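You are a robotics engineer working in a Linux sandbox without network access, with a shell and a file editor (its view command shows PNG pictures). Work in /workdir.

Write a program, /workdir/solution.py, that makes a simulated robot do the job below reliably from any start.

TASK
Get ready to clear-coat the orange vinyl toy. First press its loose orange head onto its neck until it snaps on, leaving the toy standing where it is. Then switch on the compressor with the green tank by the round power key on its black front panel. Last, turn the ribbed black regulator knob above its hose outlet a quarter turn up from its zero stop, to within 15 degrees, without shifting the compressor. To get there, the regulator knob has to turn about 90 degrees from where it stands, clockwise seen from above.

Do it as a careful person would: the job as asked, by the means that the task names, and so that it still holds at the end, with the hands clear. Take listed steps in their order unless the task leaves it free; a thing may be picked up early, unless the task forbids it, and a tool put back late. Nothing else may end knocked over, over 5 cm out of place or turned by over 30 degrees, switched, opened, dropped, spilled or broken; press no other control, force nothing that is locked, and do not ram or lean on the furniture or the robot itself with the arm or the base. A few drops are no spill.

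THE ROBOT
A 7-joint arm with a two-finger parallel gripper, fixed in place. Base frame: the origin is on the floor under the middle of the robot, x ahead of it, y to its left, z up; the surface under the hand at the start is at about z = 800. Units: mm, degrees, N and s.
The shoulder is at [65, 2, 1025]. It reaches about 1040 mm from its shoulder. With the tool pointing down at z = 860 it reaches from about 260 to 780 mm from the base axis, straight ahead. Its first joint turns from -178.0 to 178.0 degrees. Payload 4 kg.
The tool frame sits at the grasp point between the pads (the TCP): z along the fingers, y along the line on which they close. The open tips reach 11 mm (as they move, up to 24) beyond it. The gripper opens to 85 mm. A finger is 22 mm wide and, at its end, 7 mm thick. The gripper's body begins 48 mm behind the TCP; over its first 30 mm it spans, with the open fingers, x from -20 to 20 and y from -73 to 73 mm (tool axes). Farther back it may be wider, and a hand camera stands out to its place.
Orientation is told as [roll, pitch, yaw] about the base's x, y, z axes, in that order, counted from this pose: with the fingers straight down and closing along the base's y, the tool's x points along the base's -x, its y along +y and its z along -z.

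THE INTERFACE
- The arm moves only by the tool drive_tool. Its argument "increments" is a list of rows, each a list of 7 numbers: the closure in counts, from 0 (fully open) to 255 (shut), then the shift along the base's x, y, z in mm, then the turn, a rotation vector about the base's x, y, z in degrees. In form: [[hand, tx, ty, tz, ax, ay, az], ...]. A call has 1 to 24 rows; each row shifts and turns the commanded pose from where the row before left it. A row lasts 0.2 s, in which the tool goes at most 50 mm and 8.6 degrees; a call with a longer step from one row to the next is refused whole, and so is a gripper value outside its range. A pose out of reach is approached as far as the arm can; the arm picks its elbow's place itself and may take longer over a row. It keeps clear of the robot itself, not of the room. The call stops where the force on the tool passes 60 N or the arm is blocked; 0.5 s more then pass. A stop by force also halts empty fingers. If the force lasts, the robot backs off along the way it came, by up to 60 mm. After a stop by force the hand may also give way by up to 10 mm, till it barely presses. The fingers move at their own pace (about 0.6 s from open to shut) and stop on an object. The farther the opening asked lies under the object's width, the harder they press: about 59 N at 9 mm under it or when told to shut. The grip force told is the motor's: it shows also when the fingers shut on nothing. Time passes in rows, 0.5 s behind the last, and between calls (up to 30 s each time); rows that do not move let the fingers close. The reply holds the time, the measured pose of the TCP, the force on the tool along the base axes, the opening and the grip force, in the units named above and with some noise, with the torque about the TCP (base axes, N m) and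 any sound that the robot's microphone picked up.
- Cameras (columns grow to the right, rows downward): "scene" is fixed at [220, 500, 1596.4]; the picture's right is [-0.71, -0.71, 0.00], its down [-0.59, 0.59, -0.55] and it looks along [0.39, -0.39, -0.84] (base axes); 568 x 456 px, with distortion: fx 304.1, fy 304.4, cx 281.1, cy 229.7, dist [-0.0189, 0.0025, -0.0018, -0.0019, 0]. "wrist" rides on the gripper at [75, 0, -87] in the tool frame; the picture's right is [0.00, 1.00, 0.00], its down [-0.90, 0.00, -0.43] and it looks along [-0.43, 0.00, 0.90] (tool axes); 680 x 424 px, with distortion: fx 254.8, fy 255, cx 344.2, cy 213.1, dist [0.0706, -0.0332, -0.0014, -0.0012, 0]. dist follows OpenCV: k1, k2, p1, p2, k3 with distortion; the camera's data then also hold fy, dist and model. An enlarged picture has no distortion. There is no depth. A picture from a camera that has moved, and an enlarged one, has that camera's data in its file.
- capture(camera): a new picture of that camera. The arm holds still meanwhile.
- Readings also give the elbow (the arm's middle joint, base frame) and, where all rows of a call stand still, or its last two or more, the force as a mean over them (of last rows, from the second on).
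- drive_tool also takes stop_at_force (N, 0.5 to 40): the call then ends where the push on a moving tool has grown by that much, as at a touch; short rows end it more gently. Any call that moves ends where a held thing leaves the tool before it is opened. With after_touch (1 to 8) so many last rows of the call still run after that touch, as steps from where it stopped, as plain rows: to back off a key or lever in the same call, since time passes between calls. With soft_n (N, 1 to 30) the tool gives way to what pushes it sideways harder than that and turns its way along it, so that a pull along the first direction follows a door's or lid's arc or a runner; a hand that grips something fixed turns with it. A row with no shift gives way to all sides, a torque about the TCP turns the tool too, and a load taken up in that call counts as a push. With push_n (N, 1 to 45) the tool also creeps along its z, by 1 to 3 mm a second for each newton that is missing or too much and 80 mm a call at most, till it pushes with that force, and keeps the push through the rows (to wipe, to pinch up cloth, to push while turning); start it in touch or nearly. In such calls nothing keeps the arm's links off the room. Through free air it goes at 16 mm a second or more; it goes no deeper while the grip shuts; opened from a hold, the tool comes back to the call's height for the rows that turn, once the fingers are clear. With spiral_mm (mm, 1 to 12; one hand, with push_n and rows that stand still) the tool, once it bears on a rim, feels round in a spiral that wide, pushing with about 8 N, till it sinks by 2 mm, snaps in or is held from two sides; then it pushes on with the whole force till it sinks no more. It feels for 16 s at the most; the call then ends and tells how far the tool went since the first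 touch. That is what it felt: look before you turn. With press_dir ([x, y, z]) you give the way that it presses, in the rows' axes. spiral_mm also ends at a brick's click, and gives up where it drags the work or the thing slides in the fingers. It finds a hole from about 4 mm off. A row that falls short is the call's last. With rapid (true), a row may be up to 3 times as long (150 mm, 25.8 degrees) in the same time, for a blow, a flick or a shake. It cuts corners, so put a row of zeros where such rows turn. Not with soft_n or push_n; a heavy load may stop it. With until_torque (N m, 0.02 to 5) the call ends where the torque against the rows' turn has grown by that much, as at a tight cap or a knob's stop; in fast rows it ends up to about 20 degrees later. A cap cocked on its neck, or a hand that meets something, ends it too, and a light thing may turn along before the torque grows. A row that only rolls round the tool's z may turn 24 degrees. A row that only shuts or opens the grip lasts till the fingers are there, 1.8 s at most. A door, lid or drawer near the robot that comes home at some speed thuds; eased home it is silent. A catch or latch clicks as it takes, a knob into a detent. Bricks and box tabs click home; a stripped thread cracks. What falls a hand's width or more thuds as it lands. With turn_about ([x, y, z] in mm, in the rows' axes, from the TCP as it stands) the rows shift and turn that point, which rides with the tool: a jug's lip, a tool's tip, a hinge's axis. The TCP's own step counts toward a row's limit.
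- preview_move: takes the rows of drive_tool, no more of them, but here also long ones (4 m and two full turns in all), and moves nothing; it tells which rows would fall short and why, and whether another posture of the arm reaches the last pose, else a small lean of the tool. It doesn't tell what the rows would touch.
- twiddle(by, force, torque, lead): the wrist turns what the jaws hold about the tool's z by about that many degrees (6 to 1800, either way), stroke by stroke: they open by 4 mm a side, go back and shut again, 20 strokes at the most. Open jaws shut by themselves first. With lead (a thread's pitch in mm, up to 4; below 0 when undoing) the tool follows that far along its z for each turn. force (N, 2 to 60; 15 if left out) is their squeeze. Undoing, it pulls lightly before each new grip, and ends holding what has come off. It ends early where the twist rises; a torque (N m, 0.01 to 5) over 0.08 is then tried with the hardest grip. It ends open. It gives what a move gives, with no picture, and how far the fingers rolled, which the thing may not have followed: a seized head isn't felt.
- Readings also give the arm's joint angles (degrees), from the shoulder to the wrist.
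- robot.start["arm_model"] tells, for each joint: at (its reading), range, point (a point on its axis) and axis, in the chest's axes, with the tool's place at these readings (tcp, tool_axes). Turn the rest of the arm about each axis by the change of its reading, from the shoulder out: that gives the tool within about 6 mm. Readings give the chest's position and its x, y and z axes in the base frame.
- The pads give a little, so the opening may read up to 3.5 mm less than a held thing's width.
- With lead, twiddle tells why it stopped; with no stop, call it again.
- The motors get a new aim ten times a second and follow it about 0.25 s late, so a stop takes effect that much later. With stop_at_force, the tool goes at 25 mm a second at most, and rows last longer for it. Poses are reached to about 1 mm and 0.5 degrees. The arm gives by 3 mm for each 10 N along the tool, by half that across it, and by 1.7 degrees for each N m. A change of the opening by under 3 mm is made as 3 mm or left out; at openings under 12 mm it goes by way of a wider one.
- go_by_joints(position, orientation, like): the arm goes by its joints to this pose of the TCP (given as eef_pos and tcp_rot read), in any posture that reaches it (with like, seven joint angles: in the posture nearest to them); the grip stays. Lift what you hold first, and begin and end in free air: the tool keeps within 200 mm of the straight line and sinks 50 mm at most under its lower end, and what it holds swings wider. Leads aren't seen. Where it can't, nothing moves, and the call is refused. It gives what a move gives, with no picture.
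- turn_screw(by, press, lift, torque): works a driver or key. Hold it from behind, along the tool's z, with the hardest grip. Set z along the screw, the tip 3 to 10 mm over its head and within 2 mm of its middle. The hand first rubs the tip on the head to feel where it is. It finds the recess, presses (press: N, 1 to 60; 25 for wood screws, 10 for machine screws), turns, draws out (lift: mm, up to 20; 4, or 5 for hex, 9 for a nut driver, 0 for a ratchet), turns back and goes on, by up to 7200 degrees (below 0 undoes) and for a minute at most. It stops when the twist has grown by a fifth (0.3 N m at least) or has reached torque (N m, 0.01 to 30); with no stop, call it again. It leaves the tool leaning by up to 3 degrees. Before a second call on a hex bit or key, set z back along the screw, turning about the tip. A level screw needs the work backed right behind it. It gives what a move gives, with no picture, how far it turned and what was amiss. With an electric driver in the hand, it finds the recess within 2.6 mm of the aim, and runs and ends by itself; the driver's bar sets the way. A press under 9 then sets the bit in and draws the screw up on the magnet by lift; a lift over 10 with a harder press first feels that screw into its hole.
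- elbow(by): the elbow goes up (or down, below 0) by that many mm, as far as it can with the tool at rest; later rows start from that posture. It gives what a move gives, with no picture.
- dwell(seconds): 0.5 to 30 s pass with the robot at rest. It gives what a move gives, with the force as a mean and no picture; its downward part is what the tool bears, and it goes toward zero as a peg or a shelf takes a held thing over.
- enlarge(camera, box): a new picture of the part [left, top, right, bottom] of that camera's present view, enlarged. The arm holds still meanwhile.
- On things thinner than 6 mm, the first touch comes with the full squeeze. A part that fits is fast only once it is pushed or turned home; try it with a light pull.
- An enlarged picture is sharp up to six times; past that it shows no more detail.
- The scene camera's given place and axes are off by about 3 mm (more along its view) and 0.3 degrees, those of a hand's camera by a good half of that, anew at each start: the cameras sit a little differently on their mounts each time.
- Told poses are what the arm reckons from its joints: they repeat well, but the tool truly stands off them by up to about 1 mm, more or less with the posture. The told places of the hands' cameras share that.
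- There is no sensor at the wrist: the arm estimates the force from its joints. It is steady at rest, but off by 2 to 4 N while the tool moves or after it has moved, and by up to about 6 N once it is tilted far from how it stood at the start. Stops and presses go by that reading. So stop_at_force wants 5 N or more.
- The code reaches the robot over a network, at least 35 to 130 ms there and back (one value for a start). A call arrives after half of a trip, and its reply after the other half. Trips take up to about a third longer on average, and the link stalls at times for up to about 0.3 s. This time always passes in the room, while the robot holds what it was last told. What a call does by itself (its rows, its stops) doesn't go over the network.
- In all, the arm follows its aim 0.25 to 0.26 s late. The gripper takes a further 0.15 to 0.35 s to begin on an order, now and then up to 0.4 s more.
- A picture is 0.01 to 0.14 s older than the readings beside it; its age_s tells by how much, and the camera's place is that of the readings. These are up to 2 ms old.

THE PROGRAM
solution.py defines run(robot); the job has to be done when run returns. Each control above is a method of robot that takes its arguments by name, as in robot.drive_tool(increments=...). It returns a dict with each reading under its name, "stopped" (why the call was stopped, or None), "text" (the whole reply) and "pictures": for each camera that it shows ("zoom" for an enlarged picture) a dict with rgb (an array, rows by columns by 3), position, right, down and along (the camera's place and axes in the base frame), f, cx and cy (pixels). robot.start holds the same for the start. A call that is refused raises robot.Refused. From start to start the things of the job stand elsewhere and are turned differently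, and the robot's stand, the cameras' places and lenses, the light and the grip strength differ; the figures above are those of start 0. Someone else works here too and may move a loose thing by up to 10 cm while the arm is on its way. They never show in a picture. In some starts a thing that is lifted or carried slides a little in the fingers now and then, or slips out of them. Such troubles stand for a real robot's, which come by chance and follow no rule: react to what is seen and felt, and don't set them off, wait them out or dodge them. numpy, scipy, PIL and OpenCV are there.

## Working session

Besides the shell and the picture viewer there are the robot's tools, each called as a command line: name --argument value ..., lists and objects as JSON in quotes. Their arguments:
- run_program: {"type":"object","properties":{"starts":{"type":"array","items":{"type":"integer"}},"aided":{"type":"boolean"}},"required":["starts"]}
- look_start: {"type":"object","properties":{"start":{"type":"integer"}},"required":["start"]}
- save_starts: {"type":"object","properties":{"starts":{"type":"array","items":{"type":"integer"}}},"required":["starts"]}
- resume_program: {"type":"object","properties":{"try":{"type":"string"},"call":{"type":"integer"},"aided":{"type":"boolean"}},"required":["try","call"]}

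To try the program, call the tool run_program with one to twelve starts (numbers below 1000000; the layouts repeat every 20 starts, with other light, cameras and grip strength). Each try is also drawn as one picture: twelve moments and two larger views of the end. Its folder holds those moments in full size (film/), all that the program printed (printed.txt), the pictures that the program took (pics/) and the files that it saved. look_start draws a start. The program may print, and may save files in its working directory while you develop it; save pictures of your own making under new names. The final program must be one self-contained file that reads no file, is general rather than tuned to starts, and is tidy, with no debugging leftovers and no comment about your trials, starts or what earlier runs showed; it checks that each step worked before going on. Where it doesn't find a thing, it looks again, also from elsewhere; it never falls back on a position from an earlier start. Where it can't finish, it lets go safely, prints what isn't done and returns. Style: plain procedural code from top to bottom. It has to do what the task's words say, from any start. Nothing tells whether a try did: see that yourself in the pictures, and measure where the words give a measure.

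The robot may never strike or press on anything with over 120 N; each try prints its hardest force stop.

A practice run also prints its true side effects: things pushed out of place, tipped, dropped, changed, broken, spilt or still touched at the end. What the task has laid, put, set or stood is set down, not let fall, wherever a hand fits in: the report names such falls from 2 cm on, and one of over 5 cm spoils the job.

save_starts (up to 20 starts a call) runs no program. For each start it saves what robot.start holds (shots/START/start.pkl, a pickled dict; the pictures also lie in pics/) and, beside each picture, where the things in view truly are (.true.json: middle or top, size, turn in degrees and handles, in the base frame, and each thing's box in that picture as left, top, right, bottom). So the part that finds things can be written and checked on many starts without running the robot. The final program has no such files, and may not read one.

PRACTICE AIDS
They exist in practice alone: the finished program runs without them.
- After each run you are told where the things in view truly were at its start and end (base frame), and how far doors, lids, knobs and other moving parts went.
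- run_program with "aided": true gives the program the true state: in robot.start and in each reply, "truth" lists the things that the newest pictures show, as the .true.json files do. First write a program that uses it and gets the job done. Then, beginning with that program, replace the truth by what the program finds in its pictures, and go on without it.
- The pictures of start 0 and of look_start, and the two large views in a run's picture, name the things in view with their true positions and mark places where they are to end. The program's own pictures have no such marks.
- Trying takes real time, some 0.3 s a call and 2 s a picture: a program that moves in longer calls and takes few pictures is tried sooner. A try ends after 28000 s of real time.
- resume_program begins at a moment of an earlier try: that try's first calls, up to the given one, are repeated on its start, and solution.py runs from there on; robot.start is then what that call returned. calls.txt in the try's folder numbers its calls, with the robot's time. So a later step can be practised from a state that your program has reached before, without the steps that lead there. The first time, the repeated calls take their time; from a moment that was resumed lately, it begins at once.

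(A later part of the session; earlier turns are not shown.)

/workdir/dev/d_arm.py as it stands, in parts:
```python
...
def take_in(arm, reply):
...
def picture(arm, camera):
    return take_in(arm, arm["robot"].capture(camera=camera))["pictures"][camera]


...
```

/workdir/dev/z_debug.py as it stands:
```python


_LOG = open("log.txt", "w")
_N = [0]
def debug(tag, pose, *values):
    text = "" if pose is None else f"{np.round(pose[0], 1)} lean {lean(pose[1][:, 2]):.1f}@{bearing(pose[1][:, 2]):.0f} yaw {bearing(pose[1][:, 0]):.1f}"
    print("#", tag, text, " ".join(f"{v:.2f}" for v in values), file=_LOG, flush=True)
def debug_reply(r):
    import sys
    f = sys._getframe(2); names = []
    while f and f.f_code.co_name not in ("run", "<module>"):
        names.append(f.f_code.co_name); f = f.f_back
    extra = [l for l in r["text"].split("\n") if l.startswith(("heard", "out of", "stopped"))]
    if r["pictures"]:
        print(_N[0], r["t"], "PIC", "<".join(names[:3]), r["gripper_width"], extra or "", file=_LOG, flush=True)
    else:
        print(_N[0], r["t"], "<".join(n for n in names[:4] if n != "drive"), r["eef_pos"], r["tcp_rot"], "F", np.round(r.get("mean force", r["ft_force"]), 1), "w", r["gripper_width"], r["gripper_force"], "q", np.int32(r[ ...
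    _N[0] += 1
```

```bash
cd /workdir && ls dev && cat build.py dev/build.py 2>/dev/null; cat dev/a_shapes.py dev/b_vision.py
```

```text
a_shapes.py
b_vision.py
base.py
c_find.py
d_arm.py
e_toy.py
f_comp.py
layout.py
mont.py
util.py
z_debug.py
import sys,re
src=''.join(open(f'dev/{n}.py').read() for n in ('a_shapes','b_vision','c_find','d_arm','e_toy','f_comp'))
if 'final' in sys.argv: src=re.sub(r'^ *debug(_reply)?\(.*\n','',src,flags=re.M)
else: src+=open('dev/z_debug.py').read()
for a in sys.argv[1:]:
    if a.endswith('.py'): src+=open(a).read()
open('solution.py','w').write(src); compile(src,'solution.py','exec'); print(src.count('\n'),'lines')
"""Snap the toy's head on, switch the compressor on, turn its regulator up by a quarter.

Lengths are in mm and angles in degrees. A pose is a pair (place, rotation matrix).
Things are spotted by colour and then located by fitting their outlines to picture edges.
"""
import cv2
import numpy as np
from scipy.interpolate import PchipInterpolator
from scipy.ndimage import map_coordinates, maximum_filter
from scipy.optimize import least_squares
from scipy.spatial.transform import Rotation

UP = np.array([0.0, 0.0, 1.0])
BENCH_Z = 800.0

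# The turned parts of the toy, as (height, radius) from their foot up.
HEAD_PROFILE = [(0, 10.7), (2, 17.1), (5, 22.8), (10, 26.8), (16, 29.1), (22, 29.55), (28, 27.2),
                (34, 23.4), (39, 18.6), (43, 12.9), (47, 8.1), (51, 4.9), (56, 2.5)]
BODY_PROFILE = [(9, 14.8), (11, 18.4), (15, 22.4), (20, 23.6), (27, 24.3), (34, 23.9), (41, 21.6),
                (48, 18.9), (53, 15.9), (58.2, 11.0)]
HEAD_WAIST = 22.0
HEAD_WIDTH = 59.0
NECK_HEIGHT = 62.0
NECK_RADIUS = 7.0

# The compressor, from the point between its two displays: x to the right, y inward, z up.
PANEL_HEIGHT = 198.0
TANK_HEIGHT = 85.0
DISPLAY_X = (-30.85, 30.85)
DISPLAY_HALF = (20.1, 11.2)
KEY_FACE = np.array([-31.0, -2.5, -33.2])
KNOB_TOP = np.array([100.0, 4.2, -0.7])


# ---------------------------------------------------------------- geometry and cameras

def unit(v):
    return v / np.maximum(np.linalg.norm(v, axis=-1, keepdims=True), 1e-9)


def spin(vector):
    return Rotation.from_rotvec(vector, degrees=True).as_matrix()


def spin_of(matrix):
    return Rotation.from_matrix(matrix).as_rotvec(degrees=True)


def swing(a, b):
    """The least rotation that takes direction a to direction b."""
    across = np.cross(a, b)
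    return spin(unit(across) * np.degrees(np.arctan2(np.linalg.norm(across), a @ b)))


def wrap(angle):
    return (angle + 180.0) % 360.0 - 180.0


def bearing(v):
    return np.degrees(np.arctan2(v[1], v[0]))


def level(angle):
    return spin(UP * angle)[:, 0]


def lean(axis):
    return np.degrees(np.arccos(np.clip(axis[2], -1, 1)))


def circle(count):
    t = np.arange(count) * 2 * np.pi / count
    return np.stack([np.cos(t), np.sin(t), 0 * t], 1)


def sphere(count):
    """Evenly spread directions, from straight up to straight down."""
    k = np.arange(count)
    z = 1 - (2 * k + 1) / count
    t = k * np.pi * (3 - np.sqrt(5))
    return np.stack([np.sqrt(1 - z * z) * np.cos(t), np.sqrt(1 - z * z) * np.sin(t), z], 1)


def project(pic, points):
    rel = np.asarray(points, float) - pic["position"]
    depth = np.maximum(rel @ pic["along"], 1.0)
    x, y = rel @ pic["right"] / depth, rel @ pic["down"] / depth
    if "dist" in pic:
        k1, k2, p1, p2, k3 = pic["dist"]
        x, y = np.clip(x, -3, 3), np.clip(y, -3, 3)
        r2 = np.minimum(x * x + y * y, 3.0)
        gain = 1 + r2 * (k1 + r2 * (k2 + r2 * k3))
        x, y = (x * gain + 2 * p1 * x * y + p2 * (r2 + 2 * x * x),
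                y * gain + 2 * p2 * x * y + p1 * (r2 + 2 * y * y))
    return np.stack([pic["cx"] + pic["f"] * x, pic["cy"] + pic.get("fy", pic["f"]) * y], -1)


def in_view(pic, points, border=0):
    rows, columns = pic["rgb"].shape[:2]
    uv = project(pic, points)
    return np.all((uv >= border) & (uv <= [columns - 1 - border, rows - 1 - border]), -1)


def sample(pic, image, points):
    uv = project(pic, points)
    return np.stack([map_coordinates(image[..., k], [uv[..., 1], uv[..., 0]], order=1, mode="nearest")
                     for k in range(image.shape[2])], -1)


# ---------------------------------------------------------------- outlines
# An outline function takes the eye's place in the thing's own frame. It gives points on the
# edges seen from there and, for each, the direction across the edge.

def smooth_profile(profile, origin):
    heights, radii = np.array(profile, float).T
    fine = np.linspace(heights[0], heights[-1], 57)
    return np.stack([fine - origin, PchipInterpolator(heights, radii)(fine)], 1)


HEAD = smooth_profile(HEAD_PROFILE, HEAD_WAIST)
BULB, SPIKE = HEAD[:44], HEAD[47:]
BODY = smooth_profile(BODY_PROFILE, NECK_HEIGHT)


def contour(shape, eye, count):
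    """The silhouette of a convex turned shape."""
    middle = shape[:, 0].mean()
    sight = eye - UP * middle
    ring = circle(count) @ swing(UP, unit(sight)).T
    sine = np.zeros((count, 1))
    for _ in range(4):
        normals = ring * np.sqrt(1 - sine ** 2) + unit(sight) * sine
        flat = normals * [1, 1, 0]
        reach = np.outer(np.linalg.norm(flat, axis=1), shape[:, 1]) + np.outer(normals[:, 2], shape[:, 0] - middle)
        sine = np.minimum(reach.max(1, keepdims=True) / np.linalg.norm(sight), 0.9)
    touch = shape[reach.argmax(1)]
    return UP * touch[:, :1] + unit(flat) * touch[:, 1:], normals


def rim(height, radius, eye, count):
    out = circle(count)
    points = UP * height + out * radius
    return points, unit(np.cross(np.cross(UP, out), eye - points))


def flanks(shape, eye):
    """The two side edges of a cone, where they stand out."""
    heights, radii = shape.T
    slope = np.gradient(radii, heights)
    cosine = (radii + slope * (eye[2] - heights)) / max(np.hypot(eye[0], eye[1]), 1e-6)
    keep = np.tile(np.flatnonzero(abs(cosine) < 0.9), 2)
    side = np.repeat([-1, 1], len(keep) // 2)
    t = np.arctan2(eye[1], eye[0]) + side * np.arccos(cosine[keep])
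    out = np.stack([np.cos(t), np.sin(t), 0 * t], 1)
    return UP * heights[keep, None] + out * radii[keep, None], unit(out - UP * slope[keep, None])


def unhidden(shape, eye, points, normals):
    path = points[:, None] + unit(eye - points)[:, None] * np.arange(3, 60, 3)[:, None]
    radii = np.interp(path[..., 2], shape[:, 0], shape[:, 1], left=0, right=0)
    free = np.all(np.hypot(path[..., 0], path[..., 1]) >= radii, 1)
    return points[free], normals[free]


def joined(*parts):
    return np.vstack([p[0] for p in parts]), np.vstack([p[1] for p in parts])


def bulb_outline(eye):
    return contour(BULB, eye, 90)


def tip_outline(eye):
    return unhidden(BULB, eye, *joined(rim(*HEAD[-1], eye, 20), flanks(SPIKE, eye)))


def head_outline(eye):
    return joined(bulb_outline(eye), tip_outline(eye))


def neck_outline(eye):
    return rim(0.0, NECK_RADIUS, eye, 36)


def toy_outline(eye):
    return joined(contour(BODY, eye, 80), neck_outline(eye), rim(*BODY[-1], eye, 24))


def display_corners():
    """The corners of both displays, each clockwise from its upper left."""
    w, h = DISPLAY_HALF
    return np.array([[[x - w, 0, h], [x + w, 0, h], [x + w, 0, -h], [x - w, 0, -h]] for x in DISPLAY_X])


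def panel_outline(eye):
    corners = display_corners()
    sides = (np.roll(corners, -1, 1) - corners).reshape(-1, 1, 3)
    points = corners.reshape(-1, 1, 3) + sides * np.linspace(0.06, 0.94, 12)[:, None]
    return points.reshape(-1, 3), unit(np.cross(sides, eye - points)).reshape(-1, 3)


# ---------------------------------------------------------------- fitting outlines to edges

REACHES = (3.0, 2.0, 1.5, 1.0, 0.7, 0.6)


def placed(outline, pose, pic):
    place, turn = pose
    points, normals = outline((pic["position"] - place) @ turn)
    return points @ turn.T + place, normals @ turn.T


def slopes(pic, blur):
    """Gradients of brightness and of two colour ratios, in units of their usual size."""
    blur = max(0.8, round(blur, 1))
    known = pic.setdefault("slopes", {})
    if blur not in known:
        r, g, b = cv2.split(np.log(cv2.GaussianBlur(pic["rgb"].astype(np.float32), (0, 0), blur) + 20))
        layers = cv2.merge([(r + g) / 2, r - g, r - b])
        both = np.stack([cv2.Sobel(layers, -1, 1, 0), cv2.Sobel(layers, -1, 0, 1)], 2)
        usual = np.median(abs(both[::4, ::4]), (0, 1, 2)) + 0.004
        known[blur] = (both / usual).reshape(*layers.shape[:2], 6)
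    return known[blur]


def edge_strength(pic, points, normals, blur=0.8):
    """How strongly the picture changes at these points across the edge rather than along it."""
    s = sample(pic, slopes(pic, blur), points)
    n = unit(np.stack([normals @ pic["right"], normals @ pic["down"]], -1))
    across = np.linalg.norm(s[..., :3] * n[..., :1] + s[..., 3:] * n[..., 1:], axis=-1)
    along = np.linalg.norm(s[..., :3] * n[..., 1:] - s[..., 3:] * n[..., :1], axis=-1)
    return np.maximum(across - 1.5 * along, 0) * in_view(pic, points, 2), across


def belief(strength):
    return strength ** 2 / (strength ** 2 + 16.0)


def pixel_size(pic, place):
    return max((place - pic["position"]) @ pic["along"], 1.0) / pic["f"]


def edge_offsets(pic, points, normals, reach):
    """How far the likeliest edge lies from each outline point, and how much it is trusted."""
    pixel = pixel_size(pic, points.mean(0))
    reach = max(reach, 2 * pixel)
    steps = np.linspace(-reach, reach, 2 * int(min(reach / pixel * 2, 30)) + 1)
    strength, across = edge_strength(pic, points[:, None] + normals[:, None] * steps[:, None], normals[:, None])
    before, here, after = across[:, :-2], across[:, 1:-1], across[:, 2:]
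    strength = strength[:, 1:-1] * (here >= before) * (here > after)
    best = (np.sqrt(strength) * np.exp(-(steps[1:-1] / reach) ** 2)).argmax(1)
    pick = np.arange(len(points)), best
    fine = 0.5 * (before - after)[pick] / np.minimum((before - 2 * here + after)[pick], -1e-6)
    return steps[best + 1] + np.clip(fine, -1, 1) * (steps[1] - steps[0]), belief(strength[pick])


def support(outline, pose, pics):
    """For each outline point, from 0 to 1, whether the pictures have an edge there."""
    found = [np.zeros(1)]
    for pic in pics:
        points, normals = placed(outline, pose, pic)
        if len(points):
            offsets, trust = edge_offsets(pic, points, normals, 0.7)
            found.append(trust * (abs(offsets) < max(0.45, pixel_size(pic, pose[0]))))
    return np.concatenate(found)


def slide(outline, pose, pic, reach):
    """Shift the outline across the view to where it meets the most edges."""
    points, normals = placed(outline, pose, pic)
    steps = np.arange(-reach, reach + 0.1, 1.25)
    grid = np.stack(np.meshgrid(steps, steps, [0.0]), -1).reshape(-1, 3)
    shifts = grid @ swing(UP, unit(pic["position"] - pose[0])).T
    strength, _ = edge_strength(pic, points[::2] + shifts[:, None], normals[::2], 0.5 / pixel_size(pic, pose[0]))
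    return pose[0] + shifts[belief(strength / 2).sum(1).argmax()], pose[1]


def refine(outline, pose, pics, reaches, free_axes=()):
    """Shift the outline, and turn it about those of its axes, onto the edges near it."""
    place, turn = pose
    for reach in reaches:
        axes = turn[:, list(free_axes)]
        rows, offsets, trust = [], [], []
        for pic in pics:
            points, normals = placed(outline, (place, turn), pic)
            offset, weight = edge_offsets(pic, points, normals, reach)
            rows.append(np.hstack([normals, np.radians(np.cross(points - place, normals) @ axes)]))
            offsets.append(offset)
            trust.append(weight)
        step = robust_step(np.vstack(rows), np.concatenate(offsets), np.concatenate(trust), reach, 0.02)
        place, turn = place + step[:3], spin(axes @ step[3:]) @ turn
    return place, turn


def robust_step(rows, offsets, trust, reach, damping):
    step = np.zeros(rows.shape[1])
    for scale in (0.6, 0.4, 0.25, 0.25):
        weights = trust / (1 + ((offsets - rows @ step) / (scale * reach)) ** 2) ** 2
        normal = rows.T @ (rows * weights[:, None]) + np.eye(len(step)) * damping
        step = np.linalg.solve(normal, rows.T @ (weights * offsets))
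    return step
```

```bash
cd /workdir && cat dev/c_find.py dev/d_arm.py dev/z_debug.py
```

```text
# ---------------------------------------------------------------- finding things in pictures

def orangeness(rgb):
    r, g, b = cv2.split(cv2.GaussianBlur(rgb.astype(np.float32), (0, 0), 1.0))
    return (2 * r - g - b - 2 * np.maximum(r - 3 * g + 2 * b, 0)) / (r + g + b + 40)


def greenness(rgb):
    r, g, b = cv2.split(cv2.GaussianBlur(rgb.astype(np.float32), (0, 0), 1.0))
    return (g - r - 1.5 * np.maximum(b - g, 0) - 0.5 * np.maximum(r - b, 0)) / (r + g + b + 40)


def spots(pic, colour, height, radius, least):
    """Places within reach, at that height, where a blob of that size stands out; best first."""
    step = radius / 3.5
    ticks = np.arange(-1100, 1100, step)
    grid = np.stack(np.meshgrid(ticks, ticks, [height]), -1)[:, :, 0]
    away = np.hypot(grid[..., 0], grid[..., 1])
    valid = (away > 230) & (away < 1100) & in_view(pic, grid, 3) & ((grid - pic["position"]) @ pic["along"] > 60)
    centres = grid[valid]
    if not len(centres):
        return []
    sight = unit(centres - pic["position"])
    first = unit(np.cross(sight, pic["down"]))
    pattern = np.vstack([circle(4) * 0.2, circle(8) * 0.55, circle(12) * 1.6]) * radius
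    points = centres[:, None] + pattern[:, :1] * first[:, None] + pattern[:, 1:2] * np.cross(sight, first)[:, None]
    image = colour(pic["rgb"])
    values = sample(pic, image[..., None], points)[..., 0]
    around = np.maximum(np.sort(values[:, 12:], 1)[:, 6:10].mean(1), np.percentile(image, 93))
    score = np.zeros(valid.shape)
    score[valid] = values[:, :12].mean(1) - around
    peaks = (score == maximum_filter(score, 11)) & (score > least)
    return list(grid[peaks][np.argsort(-score[peaks])])


def at_height(pic, place, height):
    """Whether a fitted place lies at that height, as nearly as its distance lets one tell."""
    return abs(place[2] - height) < 8 + 0.03 * np.linalg.norm(place - pic["position"])


def fit_toy(pic, near):
    """The middle of the neck's top, if the headless toy stands near that place."""
    pose = np.array([near[0], near[1], BENCH_Z + NECK_HEIGHT]), np.eye(3)
    pose = refine(toy_outline, slide(toy_outline, pose, pic, 20), [pic], REACHES)
    seen, neck = support(toy_outline, pose, [pic]).mean(), support(neck_outline, pose, [pic]).mean()
    debug("toy", pose, seen, neck)
    if seen > 0.45 and neck > 0.3 and at_height(pic, pose[0], BENCH_Z + NECK_HEIGHT):
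        return pose[0]
    return None


def aim_tip(pose, pic):
    """Swing the head's axis, by up to 30 degrees, to where the picture shows its tip."""
    place, turn = pose
    points, normals = placed(tip_outline, pose, pic)
    if len(points) < 10:
        return pose
    axes = sphere(100000)[:7000] @ turn.T
    shifts = (axes - turn[:, 2]) * HEAD[-1, 0]
    strength, _ = edge_strength(pic, points + shifts[:, None], normals, 0.2 / pixel_size(pic, place))
    return place, swing(turn[:, 2], axes[belief(strength).sum(1).argmax()]) @ turn


def fit_head(pic, guess):
    """The head's pose (middle of its waist, z to its tip), if it is near the guess."""
    pose = refine(bulb_outline, slide(bulb_outline, guess, pic, 20), [pic], REACHES[:3])
    pose = refine(head_outline, aim_tip(pose, pic), [pic], REACHES[2:], (0, 1))
    bulb, tip = support(bulb_outline, pose, [pic]).mean(), support(tip_outline, pose, [pic]).mean()
    debug("head", pose, bulb, tip)
    return pose if bulb > 0.55 and tip > 0.35 else None


def fit_tumbled_head(pics, near):
    """The head's pose from pictures taken from different sides, whichever way it points."""
    def merit(pose):
        return (support(head_outline, pose, pics) - 0.5).sum()

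    poses = [slide(bulb_outline, (near, swing(UP, axis)), pics[0], 12) for axis in sphere(40)]
    poses = sorted((refine(head_outline, p, pics, (6, 4, 2.5, 1.5), (0, 1)) for p in poses), key=merit)
    pose = max((refine(head_outline, p, pics, REACHES, (0, 1)) for p in poses[-6:]), key=merit)
    seen = support(head_outline, pose, pics).mean()
    debug("tumbled", pose, seen)
    return pose if seen > 0.55 else None


def fit_panel(pic, guess):
    """The compressor's pose from its two displays, if they are near the guess."""
    pose = refine(panel_outline, slide(panel_outline, guess, pic, 10), [pic], (3, 3) + REACHES, (2,))
    seen = support(panel_outline, pose, [pic]).mean()
    debug("panel", pose, seen)
    return pose if seen > 0.75 and at_height(pic, pose[0], BENCH_Z + PANEL_HEIGHT) else None


def search_panel(pic, near, reach):
    """Try places and headings for two light windows in a dark upright plate, then fit the best."""
    light = [[x + dx, 0, z] for x in DISPLAY_X for dx in (-16, -6, 6, 16) for z in (-7, 7)]
    dark = [[x + dx, 0, -16] for x in DISPLAY_X for dx in (-16, -6, 6, 16)]
    dark += [[x, 0, z] for x in (-55, -6, 6, 55) for z in (-7, 7)] + [[0, 0, 18], [-10, 0, -32]]
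    model = np.array(light + dark, float)
    wanted = np.repeat([1.0, 0.0], [len(light), len(dark)])
    wanted = unit(wanted - wanted.mean())
    blur = 1.5 / pixel_size(pic, near)
    image = np.log(cv2.GaussianBlur(pic["rgb"][..., 1].astype(np.float32), (0, 0), blur) + 20)[..., None]
    ticks = np.arange(-reach, reach, 4.0)
    grid = np.stack(np.meshgrid(near[0] + ticks, near[1] + ticks, [BENCH_Z + PANEL_HEIGHT]), -1).reshape(-1, 3)
    guesses = []
    for offset in range(-70, 71, 7):
        turn = spin(UP * (bearing(near - pic["position"]) - 90 + offset))
        values = sample(pic, image, grid[:, None] + model @ turn.T)[..., 0]
        match = values @ wanted / np.sqrt(len(model) * (values.var(1) + 0.04))
        guesses.append((match.max(), grid[match.argmax()], turn))
    for _, place, turn in sorted(guesses, key=lambda g: -g[0])[:8]:
        pose = fit_panel(pic, (place, turn))
        if pose is not None:
            return pose
    return None


def tank_reading(pic, panel):
    """The ink on the tank's pressure display, seen square on."""
    x, z = np.meshgrid(np.arange(-18, 18, 0.25), np.arange(-9.5, 9.5, 0.25))
    points = np.stack([x + DISPLAY_X[0], 0 * x, z], -1) @ panel[1].T + panel[0]
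    shade = sample(pic, pic["rgb"].astype(np.float32), points)[..., 1]
    return shade < np.percentile(shade, [5, 90]).mean()


def readings_differ(a, b):
    return cv2.erode((a ^ b).astype(np.uint8), np.ones((4, 4), np.uint8)).sum() > 40


def pointer_bearing(pic, knob):
    """Where the white line on the knob's top points, or None."""
    image = cv2.GaussianBlur(pic["rgb"].astype(np.float32).mean(2), (0, 0), 0.6 / pixel_size(pic, knob))[..., None]
    out = circle(360)[:, None, None]
    across = np.cross(UP, out)
    line = knob + across * np.arange(-2.5, 2.6, 0.25)[:, None, None] + out * np.arange(4.0, 12.1, 1.0)[:, None]
    left, middle, right = (sample(pic, image, line + across * side)[..., 0] for side in (-2.6, 0, 2.6))
    ridge = (middle - np.maximum(left, right)).mean(2)
    best = np.unravel_index(ridge.argmax(), ridge.shape)
    debug("pointer", None, best[0], best[1] / 4 - 2.5, ridge[best], ridge[best] / middle[best].mean())
    return float(best[0]) if ridge[best] > max(8, 0.15 * middle[best].mean()) else None


# ---------------------------------------------------------------- the arm and its cameras

FINGERS_DOWN = np.diag([-1.0, 1.0, -1.0])
OPEN, SHUT = 0, 255
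JOINT_STIFFNESS = np.array([700, 700, 700, 700, 300, 300, 300]) * 1000.0


def connect(robot):
    """What the program keeps about the robot: its build, last readings and commanded pose."""
    start = robot.start
    arm = {"robot": robot, "model": start["arm_model"], "grip": OPEN, "sounds": "",
           "scene": start["pictures"]["scene"], "wrist": start["pictures"]["wrist"]}
    take_in(arm, start)
    arm["aim"] = arm["first"] = arm["pose"]
    joints = np.array(arm["model"]["point"])
    arm["shoulder"] = np.array([joints[0, 0], joints[0, 1], joints[1, 2]]) + start["chest position"]
    arm["hand length"] = np.linalg.norm(joints[5] - arm["model"]["tcp"])
    arm["camera error"] = np.zeros(3)
    return arm


def take_in(arm, reply):
    turn = Rotation.from_euler("xyz", reply["tcp_rot"], degrees=True).as_matrix() @ FINGERS_DOWN
    arm["pose"] = np.array(reply["eef_pos"], float), turn
    arm["force"] = np.array(reply.get("mean force", reply["ft_force"]), float)
    arm["width"] = reply["gripper_width"]
    arm["joints"] = reply["joint angles"]
    arm["sounds"] += str(reply.get("heard", ""))
    debug_reply(reply)
    return reply


def hand(heading, tilt):
    """The tool tilted from straight down toward a heading, with its camera on that side."""
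    return Rotation.from_euler("ZYZ", [heading, -tilt, 180], degrees=True).as_matrix() @ FINGERS_DOWN


def hand_heading(turn):
    return bearing(turn[:, 1]) + 90


def hand_tilt(turn):
    return np.degrees(np.arctan2(turn[:, 2] @ level(hand_heading(turn)), -turn[2, 2]))


def outward(arm, place):
    return bearing(place - arm["shoulder"])


def reachable(arm, place, turn):
    """Whether the elbow is neither folded up nor stretched out at this pose."""
    return 270 < np.linalg.norm(place - turn[:, 2] * arm["hand length"] - arm["shoulder"]) < 718


def drive(arm, poses, **options):
    """Lead the tool through these poses, one a row. False if it was stopped or fell short."""
    for first in range(0, len(poses), 24):
        rows = []
        for place, turn in poses[first:first + 24]:
            step = np.r_[place - arm["aim"][0], spin_of(turn @ arm["aim"][1].T)]
            rows.append([arm["grip"]] + step.round(3).tolist())
            arm["aim"] = place, turn
        reply = take_in(arm, arm["robot"].drive_tool(increments=rows, **options))
        if reply["stopped"] or "out of reach" in reply["text"]:
            arm["aim"] = arm["pose"]
            return False
    return True


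def move(arm, place, turn=None, pace=30.0, turn_pace=6.0, pivot=np.zeros(3), **options):
    """Go to a pose and come to rest; the pivot, a point of the tool, goes straight."""
    from_place, from_turn = arm["aim"]
    turn = from_turn if turn is None else turn
    shift = place + turn @ pivot - from_place - from_turn @ pivot
    twist = spin_of(turn @ from_turn.T)
    count = int(max(np.linalg.norm(shift) / pace, np.linalg.norm(twist) / turn_pace)) + 1
    poses = []
    for part in np.r_[(np.arange(count) + 0.5) / count, 1, 1, 1]:
        now = spin(twist * part) @ from_turn
        poses.append((from_place + from_turn @ pivot + shift * part - now @ pivot, now))
    return drive(arm, poses, **options)


def settle(arm, place):
    """Take out what the arm still stands off from a place."""
    for _ in range(3):
        error = place - arm["pose"][0]
        if np.linalg.norm(error[:2]) < 0.5:
            break
        move(arm, arm["aim"][0] + 0.7 * error)


def set_grip(arm, counts):
    arm["grip"] = counts
    drive(arm, [arm["aim"]] * 2)


def rise(arm, height):
    """Go up to that height, if lower; near the end of the arm's reach, up and back."""
    place, turn = arm["aim"]
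    if place[2] < height - 1:
        target = np.array([place[0], place[1], height])
        nearer = [target - level(outward(arm, place)) * back for back in range(0, 200, 10)]
        move(arm, next((p for p in nearer if reachable(arm, p, turn)), target))


def swing_to(arm, place, turn):
    """Go through free air to a pose with the elbow up and the wrist unwound."""
    heading = outward(arm, place)
    like = [heading, 15, 0, 110, 0, 30, np.clip(wrap(hand_heading(turn) - heading), -170, 170)]
    angles = Rotation.from_matrix(turn @ FINGERS_DOWN).as_euler("xyz", degrees=True)
    try:
        reply = arm["robot"].go_by_joints(position=place.tolist(), orientation=angles.tolist(),
                                          like=[float(a) for a in like])
    except arm["robot"].Refused:
        debug("refused", None)
        return False
    take_in(arm, reply)
    arrived = not reply["stopped"] and np.linalg.norm(arm["pose"][0] - place) < 5
    arm["aim"] = (place, turn) if arrived else arm["pose"]
    return arrived


def go_to_lookout(arm, heading):
    """Stand high and near the base, with the hand camera overlooking the bench."""
    rise(arm, BENCH_Z + 220)
    for distance, height, tilt in ((380, 350, 50), (350, 420, 35), (320, 420, 10)):
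        place = arm["shoulder"] * [1, 1, 0] + level(heading) * distance + UP * (BENCH_Z + height)
        if swing_to(arm, place, hand(heading, tilt)):
            return True
    return False


def give_way(arm, force):
    """The shift and turn of the commanded pose by which a blocked tool pushes with that force."""
    model = arm["model"]
    turn, shift, axes, points = np.eye(3), np.zeros(3), [], []
    for at, point, axis, angle in zip(model["at"], np.array(model["point"]), np.array(model["axis"]), arm["joints"]):
        axes.append(turn @ axis)
        points.append(turn @ point + shift)
        joint = spin(axis * (angle - at))
        turn, shift = turn @ joint, shift + turn @ (point - joint @ point)
    levers = np.cross(axes, turn @ model["tcp"] + shift - np.array(points))
    angles = levers @ force / JOINT_STIFFNESS
    return angles @ levers, np.degrees(angles @ np.array(axes))


def press(arm, touch, way, sound, most, depth):
    """Push on from a place of touch, ever harder and without straying sideways, till that sound
    is heard; then take the load off. It gives up past a force or past a depth."""
    arm["sounds"] = ""
    resting = arm["force"]
    move(arm, arm["aim"][0] + way * ((touch - arm["pose"][0]) @ way), pace=1.5)
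    for _ in range(30):
        past = arm["pose"][0] - touch
        if sound in arm["sounds"] or (resting - arm["force"]) @ way > most or past @ way > depth:
            break
        shift, twist = give_way(arm, way * 3.5)
        shift -= 0.7 * (past - way * (past @ way))
        place, turn = arm["aim"]
        if not drive(arm, [(place + shift * part, spin(twist * part) @ turn) for part in (0.33, 0.67, 1, 1, 1)]):
            break
    move(arm, *arm["pose"], pace=4.0)
    return sound in arm["sounds"]


def picture(arm, camera):
    return take_in(arm, arm["robot"].capture(camera=camera))["pictures"][camera]


def hand_camera(arm, pose):
    """The hand camera's data with the tool at that pose."""
    change = pose[1] @ arm["first"][1].T
    moved = {name: change @ arm["wrist"][name] for name in ("right", "down", "along")}
    return {**arm["wrist"], **moved, "position": pose[0] + change @ (arm["wrist"]["position"] - arm["first"][0])}


def close_up(arm, place, radius, camera="wrist"):
    """An enlarged picture of what lies within that radius of a place."""
    view = hand_camera(arm, arm["pose"]) if camera == "wrist" else arm["scene"]
    size = np.array(view["rgb"].shape[1::-1])
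    ring = project(view, place + circle(16) @ swing(UP, unit(view["position"] - place)).T * radius)
    span = size * np.clip((np.ptp(ring, axis=0) / size).max(), 1 / 7, 1)
    corner = np.clip((ring.min(0) + ring.max(0) - span) / 2, 0, size - span)
    box = [int(round(v)) for v in np.r_[corner, corner + span]]
    pic = take_in(arm, arm["robot"].enlarge(camera=camera, box=box))["pictures"]["zoom"]
    if camera == "wrist":
        pic["position"] = pic["position"] + arm["pose"][1] @ arm["camera error"]
    return pic


def look_around(arm, heading):
    """Pictures of the bench, as (camera, picture), from one standpoint after another."""
    for offset in (0, -35, 35, -75, 75):
        if abs(heading + offset) < 150:
            go_to_lookout(arm, heading + offset)
            for camera in ("wrist", "scene"):
                yield camera, picture(arm, camera)


_LOG = open("log.txt", "w")
_N = [0]
def debug(tag, pose, *values):
    text = "" if pose is None else f"{np.round(pose[0], 1)} lean {lean(pose[1][:, 2]):.1f}@{bearing(pose[1][:, 2]):.0f} yaw {bearing(pose[1][:, 0]):.1f}"
    print("#", tag, text, " ".join(f"{v:.2f}" for v in values), file=_LOG, flush=True)
def debug_reply(r):
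    import sys
    f = sys._getframe(2); names = []
    while f and f.f_code.co_name not in ("run", "<module>"):
        names.append(f.f_code.co_name); f = f.f_back
    extra = [l for l in r["text"].split("\n") if l.startswith(("heard", "out of", "stopped"))]
    if r["pictures"]:
        print(_N[0], r["t"], "PIC", "<".join(names[:3]), r["gripper_width"], extra or "", file=_LOG, flush=True)
    else:
        print(_N[0], r["t"], "<".join(n for n in names[:4] if n != "drive"), r["eef_pos"], r["tcp_rot"], "F", np.round(r.get("mean force", r["ft_force"]), 1), "w", r["gripper_width"], r["gripper_force"], "q", np.int32(r["joint angles"]), extra or "", file=_LOG, flush=True)
    _N[0] += 1
```

```bash
cd /workdir && cat dev/e_toy.py dev/f_comp.py
```

```text
# ---------------------------------------------------------------- step 1: the head onto the neck

PAD_DEPTH = 2.0
TRAVEL_Z = BENCH_Z + 110
HOVER = 10.0


def resting_head(arm, near, camera="wrist", any_way=False):
    """The pose of the head if it lies on the bench near that place."""
    near = np.array([near[0], near[1], BENCH_Z + HEAD_WAIST])
    pic = close_up(arm, near + UP * 5, 55, camera)
    return head_on_bench(pic, near, any_way)


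def head_on_bench(pic, near, any_way):
    head = fit_head(pic, (near, np.eye(3)))
    if head is not None and lean(head[1][:, 2]) < 10:
        head = refine(head_outline, (head[0], np.eye(3)), [pic], REACHES[2:])
    else:
        head = fit_tumbled_head([pic], near) if any_way else None
    return head if head is not None and at_height(pic, head[0], near[2]) else None


def onto_height(pic, place, height):
    """The place moved along the line of sight to a height."""
    sight = place - pic["position"]
    return place + sight * (height - place[2]) / sight[2]


def find_parts(arm, heading):
    """The head's pose and the neck's place, roughly."""
    head = neck = None
    for camera, wide in look_around(arm, heading):
        for spot in spots(wide, orangeness, BENCH_Z + 28, 27, 0.05)[:5]:
            known = [p for p in (head and head[0], neck) if p is not None]
            if any(np.linalg.norm((spot - p)[:2]) < 35 for p in known):
                continue
            pic = close_up(arm, spot, 60, camera)
            found = fit_toy(pic, spot)
            if found is not None:
                neck = onto_height(pic, found, BENCH_Z + NECK_HEIGHT)
            elif head is None:
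                head = head_on_bench(pic, onto_height(pic, spot, BENCH_Z + HEAD_WAIST), True)
                head = head and (onto_height(pic, head[0], BENCH_Z + HEAD_WAIST), head[1])
            if head is not None and neck is not None:
                return head, neck
    raise RuntimeError("found no " + ("loose head on the bench" if head is None else "standing toy"))


def room_by_toy(place, turn, neck):
    """The gap between the toy and the low parts of the open hand at this pose."""
    parts = np.array([[0, 50, 0], [0, -50, 0], [0, 62, -40], [0, -62, -40], [-42, 0, -72], [80, 0, -95]])
    parts = parts @ turn.T + place
    above = np.maximum(parts[:, 2] - neck[2] + 20, 0)
    return np.hypot(np.linalg.norm((parts - neck)[:, :2], axis=1), above).min() - 54


def grasp_place(head, turn):
    return head[0] - turn[:, 2] * PAD_DEPTH


def plan_grasp(arm, head, neck):
    """How to turn the hand to take the head by its waist."""
    axis = head[1][:, 2]
    options = []
    if lean(axis) < 10:
        for tilt in range(0, 51, 5):
            seats = reachable(arm, neck + UP * (HEAD_WAIST + HOVER), hand(outward(arm, neck), tilt - 3))
            options += [(abs(tilt - 30) + 0.2 * abs(side) + 100 * (not seats), hand(outward(arm, head[0]) + side, tilt))
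                        for side in range(-90, 91, 10)]
    else:
        options = [(abs(tilt + lean(axis) - 30), hand(bearing(axis), tilt)) for tilt in range(-45, 51, 5)]
    rated = []
    for cost, turn in options:
        place = grasp_place(head, turn)
        if reachable(arm, place, turn) and reachable(arm, place * [1, 1, 0] + UP * TRAVEL_Z, turn):
            rated.append((cost + 3 * max(0, 15 - room_by_toy(place, turn, neck)), turn))
    if not rated:
        raise RuntimeError("the head is out of reach")
    return min(rated, key=lambda option: option[0])[1]


def go_over(arm, place, turn):
    """Bring the empty hand over a place on the bench."""
    target = place * [1, 1, 0] + UP * TRAVEL_Z
    if np.linalg.norm(spin_of(turn @ arm["aim"][1].T)) > 70:
        rise(arm, TRAVEL_Z + 80)
        swing_to(arm, target + UP * 80 - level(outward(arm, place)) * 30, turn)
    rise(arm, TRAVEL_Z)
    return move(arm, target, turn)


def holds_head(arm):
    return arm["grip"] == SHUT and HEAD_WIDTH - 20 < arm["width"] < HEAD_WIDTH + 3


def pick_up_head(arm, head, neck):
    """Take the head, looking on the way down whether it still lies there. Gives its pose in the hand."""
    turn = plan_grasp(arm, head, neck)
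    if not go_over(arm, head[0], turn):
        return None
    for height in (45, 0):
        head = resting_head(arm, head[0])
        if head is None:
            return None
        guard = {} if height else {"stop_at_force": 8}
        if not move(arm, grasp_place(head, turn) + UP * height, turn, pace=15.0, **guard):
            return None
    head = resting_head(arm, head[0])
    if head is None or np.linalg.norm(grasp_place(head, turn) - arm["pose"][0]) > 6:
        return None
    set_grip(arm, SHUT)
    if not holds_head(arm):
        set_grip(arm, OPEN)
        return None
    return in_hand(arm, head)


def in_hand(arm, pose):
    place, turn = arm["pose"]
    return (pose[0] - place) @ turn, turn.T @ pose[1]


def held_head(arm, held):
    """The head's pose in the hand, seen anew."""
    place, turn = arm["pose"]
    guess = place + turn @ held[0], turn @ held[1]
    head = fit_head(close_up(arm, guess[0], 44), guess)
    return head and in_hand(arm, head)


def holding_pose(held, foot, heading):
    """The tool's pose at which the held head stands upright with its foot on that place."""
    turn = hand(heading, 30)
    turn = swing(turn @ held[1][:, 2], UP) @ turn
    return foot + UP * HEAD_WAIST - turn @ held[0], turn


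def seat_head(arm, held, neck):
    """Carry the head to the toy and press it on. Head and neck are both seen by the hand camera at
    the same turn of the hand, so that the error of its mount drops out."""
    for _ in range(4):
        heading = outward(arm, neck)
        place, turn = holding_pose(held, neck + UP * (HOVER + 8) - level(heading) * 72, heading)
        rise(arm, place[2])
        if not (holds_head(arm) and move(arm, place, turn) and holds_head(arm)):
            return None
        neck = fit_toy(close_up(arm, neck - UP * 25, 50), neck)
        if neck is None:
            return None
        for _ in range(4):
            held = held_head(arm, held)
            if held is None or not holds_head(arm):
                return None
            place, turn = holding_pose(held, neck + UP * HOVER, heading)
            debug("held", held, *(place - arm["pose"][0]))
            if np.linalg.norm((place - arm["pose"][0])[:2]) < 0.9:
                break
            move(arm, place, turn, pace=20.0)
            settle(arm, place)
        if press(arm, place - UP * HOVER, -UP, "snap", 35, 6):
            return neck
    return None


def fit_head_on_toy(arm):
    heading = outward(arm, arm["pose"][0])
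    for _ in range(8):
        head, neck = find_parts(arm, heading)
        heading = outward(arm, (head[0] + neck) / 2)
        held = pick_up_head(arm, head, neck)
        if held is None:
            continue
        neck = seat_head(arm, held, neck)
        if neck is None:
            if holds_head(arm):
                raise RuntimeError("could not seat")
            set_grip(arm, OPEN)
            continue
        set_grip(arm, OPEN)
        place, turn = arm["aim"]
        move(arm, place - turn[:, 2] * 80, pace=15.0)
        top = neck + UP * HEAD_WAIST
        head = fit_head(close_up(arm, top, 55), (top, np.eye(3)))
        if head is not None and np.linalg.norm(head[0] - top) < 10 and lean(head[1][:, 2]) < 10:
            return
    raise RuntimeError("the head did not snap on")


# ---------------------------------------------------------------- step 2: the power key

FINGERTIP_EDGE = np.array([10.0, 0.0, 24.0])


def facing(panel):
    """The heading that looks straight at the compressor's front."""
    return bearing(panel[1][:, 1])


def look_from(arm, target, turn, distance):
    """Move so that the hand camera looks at a target from that distance."""
    view = hand_camera(arm, (np.zeros(3), turn))
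    return move(arm, target - view["position"] - view["along"] * distance, turn)


def find_compressor(arm):
    """The rough pose of the panel above a green tank."""
    for _, wide in look_around(arm, outward(arm, arm["pose"][0])):
        for spot in spots(wide, greenness, BENCH_Z + TANK_HEIGHT, 55, 0.02)[:3]:
            go_to_lookout(arm, outward(arm, spot))
            near = spot + UP * (PANEL_HEIGHT - TANK_HEIGHT)
            panel = search_panel(close_up(arm, near, 140), near, 180)
            if panel is not None:
                return panel
    raise RuntimeError("found no compressor")


def survey_compressor(arm):
    """The compressor's pose from three sides, which also tells the error of the camera's mount."""
    panel = find_compressor(arm)
    before = panel[0] - panel[1][:, 1] * 200 + UP * 110
    move(arm, before, hand(outward(arm, before), 80))
    places, turns, headings = [], [], []
    for side, tilt in ((-20, 58), (20, 62), (0, 88)):
        look_from(arm, panel[0], hand(facing(panel) + side, tilt), 210)
        pic = close_up(arm, panel[0], 60)
        seen = fit_panel(pic, panel) or search_panel(pic, panel[0], 50)
        if seen is not None:
            panel = seen
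            places.append(panel[0])
            turns.append(arm["pose"][1])
            headings.append(panel[1][:, 0])
    if len(places) < 2:
        raise RuntimeError("could not see the compressor's panel from close by")
    rows = [np.hstack([np.eye(3), -turn]) for turn in turns] + [np.eye(6)[3:] * 0.1]
    solution = np.linalg.lstsq(np.vstack(rows), np.concatenate(places + [np.zeros(3)]), rcond=None)[0]
    arm["camera error"] = solution[3:]
    debug("survey", None, *solution)
    return solution[:3], spin(UP * bearing(np.mean(headings, 0)))


def tank_fills(arm, panel):
    """Whether the tank's pressure display changes within a few seconds; None if it can't be read."""
    readings = []
    for _ in range(4):
        pic = close_up(arm, panel[0], 55)
        seen = fit_panel(pic, panel)
        if seen is not None:
            readings.append(tank_reading(pic, seen))
            if readings_differ(readings[0], readings[-1]):
                return True
        take_in(arm, arm["robot"].dwell(seconds=1.5))
    return False if len(readings) > 1 else None


def switch_on(arm, panel):
    inward = panel[1][:, 1]
    turn = hand(facing(panel), 70)
    touch = panel[0] + panel[1] @ KEY_FACE - turn @ FINGERTIP_EDGE
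    arm["grip"] = SHUT
    move(arm, touch - inward * 50, turn, pace=20.0)
    for most in (15, 25, 40):
        if not move(arm, touch - inward * 6, turn, pace=10.0):
            break
        settle(arm, touch - inward * 6)
        clicked = press(arm, touch, inward, "click", most, 5)
        move(arm, touch - inward * 50, turn, pace=15.0)
        fills = tank_fills(arm, panel)
        if fills or (fills is None and clicked):
            return
    raise RuntimeError("the compressor did not start")


# ---------------------------------------------------------------- step 3: the regulator knob

KNOB_TURN = 90.0
KNOB_OPEN, KNOB_SHUT = 112, 183
KNOB_IN_HAND = np.array([0.0, 0.0, 15.0])
KNOB_TILT = 62.0
STROKE, STROKE_MIDDLE = 32.0, 6.0


def knob_pose(panel, side):
    """The tool's pose round the knob, coming from that far to the side of straight ahead."""
    turn = hand(facing(panel) + side, KNOB_TILT)
    return panel[0] + panel[1] @ KNOB_TOP - UP * 8 - turn @ KNOB_IN_HAND, turn


def read_knob(arm, panel):
    """The bearing of the knob's pointer, seen from where the hand is or else from farther back."""
    top = panel[0] + panel[1] @ KNOB_TOP
    place, turn = arm["aim"]
    pointer = pointer_bearing(close_up(arm, top, 28), top)
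    for back in (30, 70):
        if pointer is None:
            move(arm, place - turn[:, 2] * back, pace=15.0)
            pointer = pointer_bearing(close_up(arm, top, 28), top)
            move(arm, place, pace=15.0)
    if pointer is None:
        raise RuntimeError("could not see the knob's pointer")
    return pointer


def turn_regulator(arm, panel):
    """Turn the knob in short strokes, as the panel beside it leaves room for, going by its pointer."""
    place, turn = knob_pose(panel, STROKE_MIDDLE + STROKE / 2)
    arm["grip"] = KNOB_OPEN
    move(arm, arm["aim"][0] - panel[1][:, 1] * 20 + UP * 50)
    move(arm, place - turn[:, 2] * 70, turn)
    if not move(arm, place, turn, pace=10.0, stop_at_force=10):
        raise RuntimeError("could not get the fingers round the knob")
    zero = read_knob(arm, panel)
    missing = KNOB_TURN
    for _ in range(9):
        stroke = np.clip(missing + 1.5 * np.sign(missing), -STROKE, STROKE)
        move(arm, *knob_pose(panel, STROKE_MIDDLE + stroke / 2), pivot=KNOB_IN_HAND)
        set_grip(arm, KNOB_SHUT)
        move(arm, *knob_pose(panel, STROKE_MIDDLE - stroke / 2), turn_pace=3.0, pivot=KNOB_IN_HAND, until_torque=2.0)
        set_grip(arm, KNOB_OPEN)
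        missing = KNOB_TURN - wrap(zero - read_knob(arm, panel))
        if abs(missing) <= 4:
            break
    back_off(arm)
    missing = KNOB_TURN - wrap(zero - read_knob(arm, panel))
    if abs(missing) > 12:
        raise RuntimeError(f"the knob stands at {KNOB_TURN - missing:.0f} degrees")


# ---------------------------------------------------------------- the job

def back_off(arm):
    place, turn = arm["aim"]
    move(arm, place - turn[:, 2] * 70, pace=15.0)


def run(robot):
    arm = connect(robot)
    to_do = ["snap the head on", "switch the compressor on", "turn the regulator knob"]
    try:
        fit_head_on_toy(arm)
        to_do.pop(0)
        panel = survey_compressor(arm)
        switch_on(arm, panel)
        to_do.pop(0)
        turn_regulator(arm, panel)
        print("Done: the head is on, the compressor runs and the regulator is a quarter turn up.")
    except (RuntimeError, robot.Refused) as trouble:
        print(f"Not done: {', '.join(to_do)} ({trouble}).")
    back_off(arm)
```

```bash
cd /workdir && python3 - <<'E'
import re
p='dev/d_arm.py'; s=open(p).read()
s=s.replace('return take_in(arm, arm["robot"].capture(camera=camera))["pictures"][camera]','return arm["robot"].capture(camera=camera)["pictures"][camera]')
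s=s.replace('pic = take_in(arm, arm["robot"].enlarge(camera=camera, box=box))["pictures"]["zoom"]','pic = arm["robot"].enlarge(camera=camera, box=box)["pictures"]["zoom"]\n    debug_reply(None)')
s=s.replace('def picture(arm, camera):\n','def picture(arm, camera):\n    debug_reply(None)\n')
open(p,'w').write(s)
p='dev/z_debug.py'; s=open(p).read()
s=s.replace('''    extra = [l for l in r["text"].split("\\n") if l.startswith(("heard", "out of", "stopped"))]
    if r["pictures"]:
        print(_N[0], r["t"], "PIC", "<".join(names[:3]), r["gripper_width"], extra or "", file=_LOG, flush=True)
    else:
''','''    if r is None:
        print(_N[0], "PIC", sys._getframe(1).f_code.co_name, "<".join(names[:2]), file=_LOG, flush=True)
    else:
        extra = [l for l in r["text"].split("\\n") if l.startswith(("heard", "out of", "stopped"))]
''')
open(p,'w').write(s)
E
python3 build.py
```

```text
1015 lines
```

run_program --starts '[9]'

```text
start 9: the program ran to its end; ended at 115 s after 74 calls; force stops 0; side effects: none; picture: runs/013_start9/film.png
truly, at the start (base frame, mm): orange vinyl toy middle [630.0, 208.0, 831.0], turned -125.0 degrees; compressor power key middle [419.0, 636.0, 965.0], slid to -0.0 (shut 0.0, open 2.0); regulator knob middle [550.0, 641.0, 984.0], turned to 0.0 degrees (shut 0.0, open 280.0)
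truly, at the end (base frame, mm): orange vinyl toy middle [628.0, 208.0, 831.0], turned -124.0 degrees; compressor power key middle [419.0, 636.0, 965.0], slid to -0.0 (shut 0.0, open 2.0); regulator knob middle [550.0, 641.0, 984.0], turned to 92.1 degrees (shut 0.0, open 280.0); whole airbrush middle [500.0, 464.0, 877.0], turned 0.0 degrees; drain lever middle [492.0, 628.0, 850.0], turned to -0.0 degrees (shut 0.0, open 90.0); compressor middle [475.0, 691.0, 952.0], turned 0.0 degrees; airbrush stand middle [490.0, 475.0, 846.0], turned 0.0 degrees; air hose middle [502.0, 445.0, 813.0]; blue paint bottle cap middle [755.0, 615.0, 865.0], turned 0.0 degrees; blue paint bottle middle [755.0, 615.0, 834.0], turned 0.0 degrees; mixer pad middle [725.0, 730.0, 868.0], slid to -0.0 (shut 0.0, open 3.0); orange toy head middle [628.0, 208.0, 890.0], turned 0.0 degrees; yellow paint bottle middle [528.0, 776.0, 1314.0], turned 0.0 degrees; red paint bottle cap middle [805.0, 645.0, 865.0], turned 0.0 degrees; orange paint bottle middle [583.0, 776.0, 1314.0], turned 0.0 degrees; violet paint bottle middle [638.0, 776.0, 1314.0], turned 0.0 degrees
truly, parts that move: compressor power key slides from 0 (shut) to 2 (open) mm: -0 at the start, -0 to 0.7 on the way, -0 at the end; regulator knob turns from 0 (shut) to 280 (open) degrees: 0 at the start, 0 to 92.1 on the way, 92.1 at the end; spray trigger slides from 0 (shut) to 3 (open) mm: -0 at the start, -0 to -0 on the way, -0 at the end; drain lever turns from 0 (shut) to 90 (open) degrees: -0 at the start, -0 to -0 on the way, -0 at the end; mixer pad slides from 0 (shut) to 3 (open) mm: -0 at the start, -0 to -0 on the way, -0 at the end
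Done: the head is on, the compressor runs and the regulator is a quarter turn up.
```

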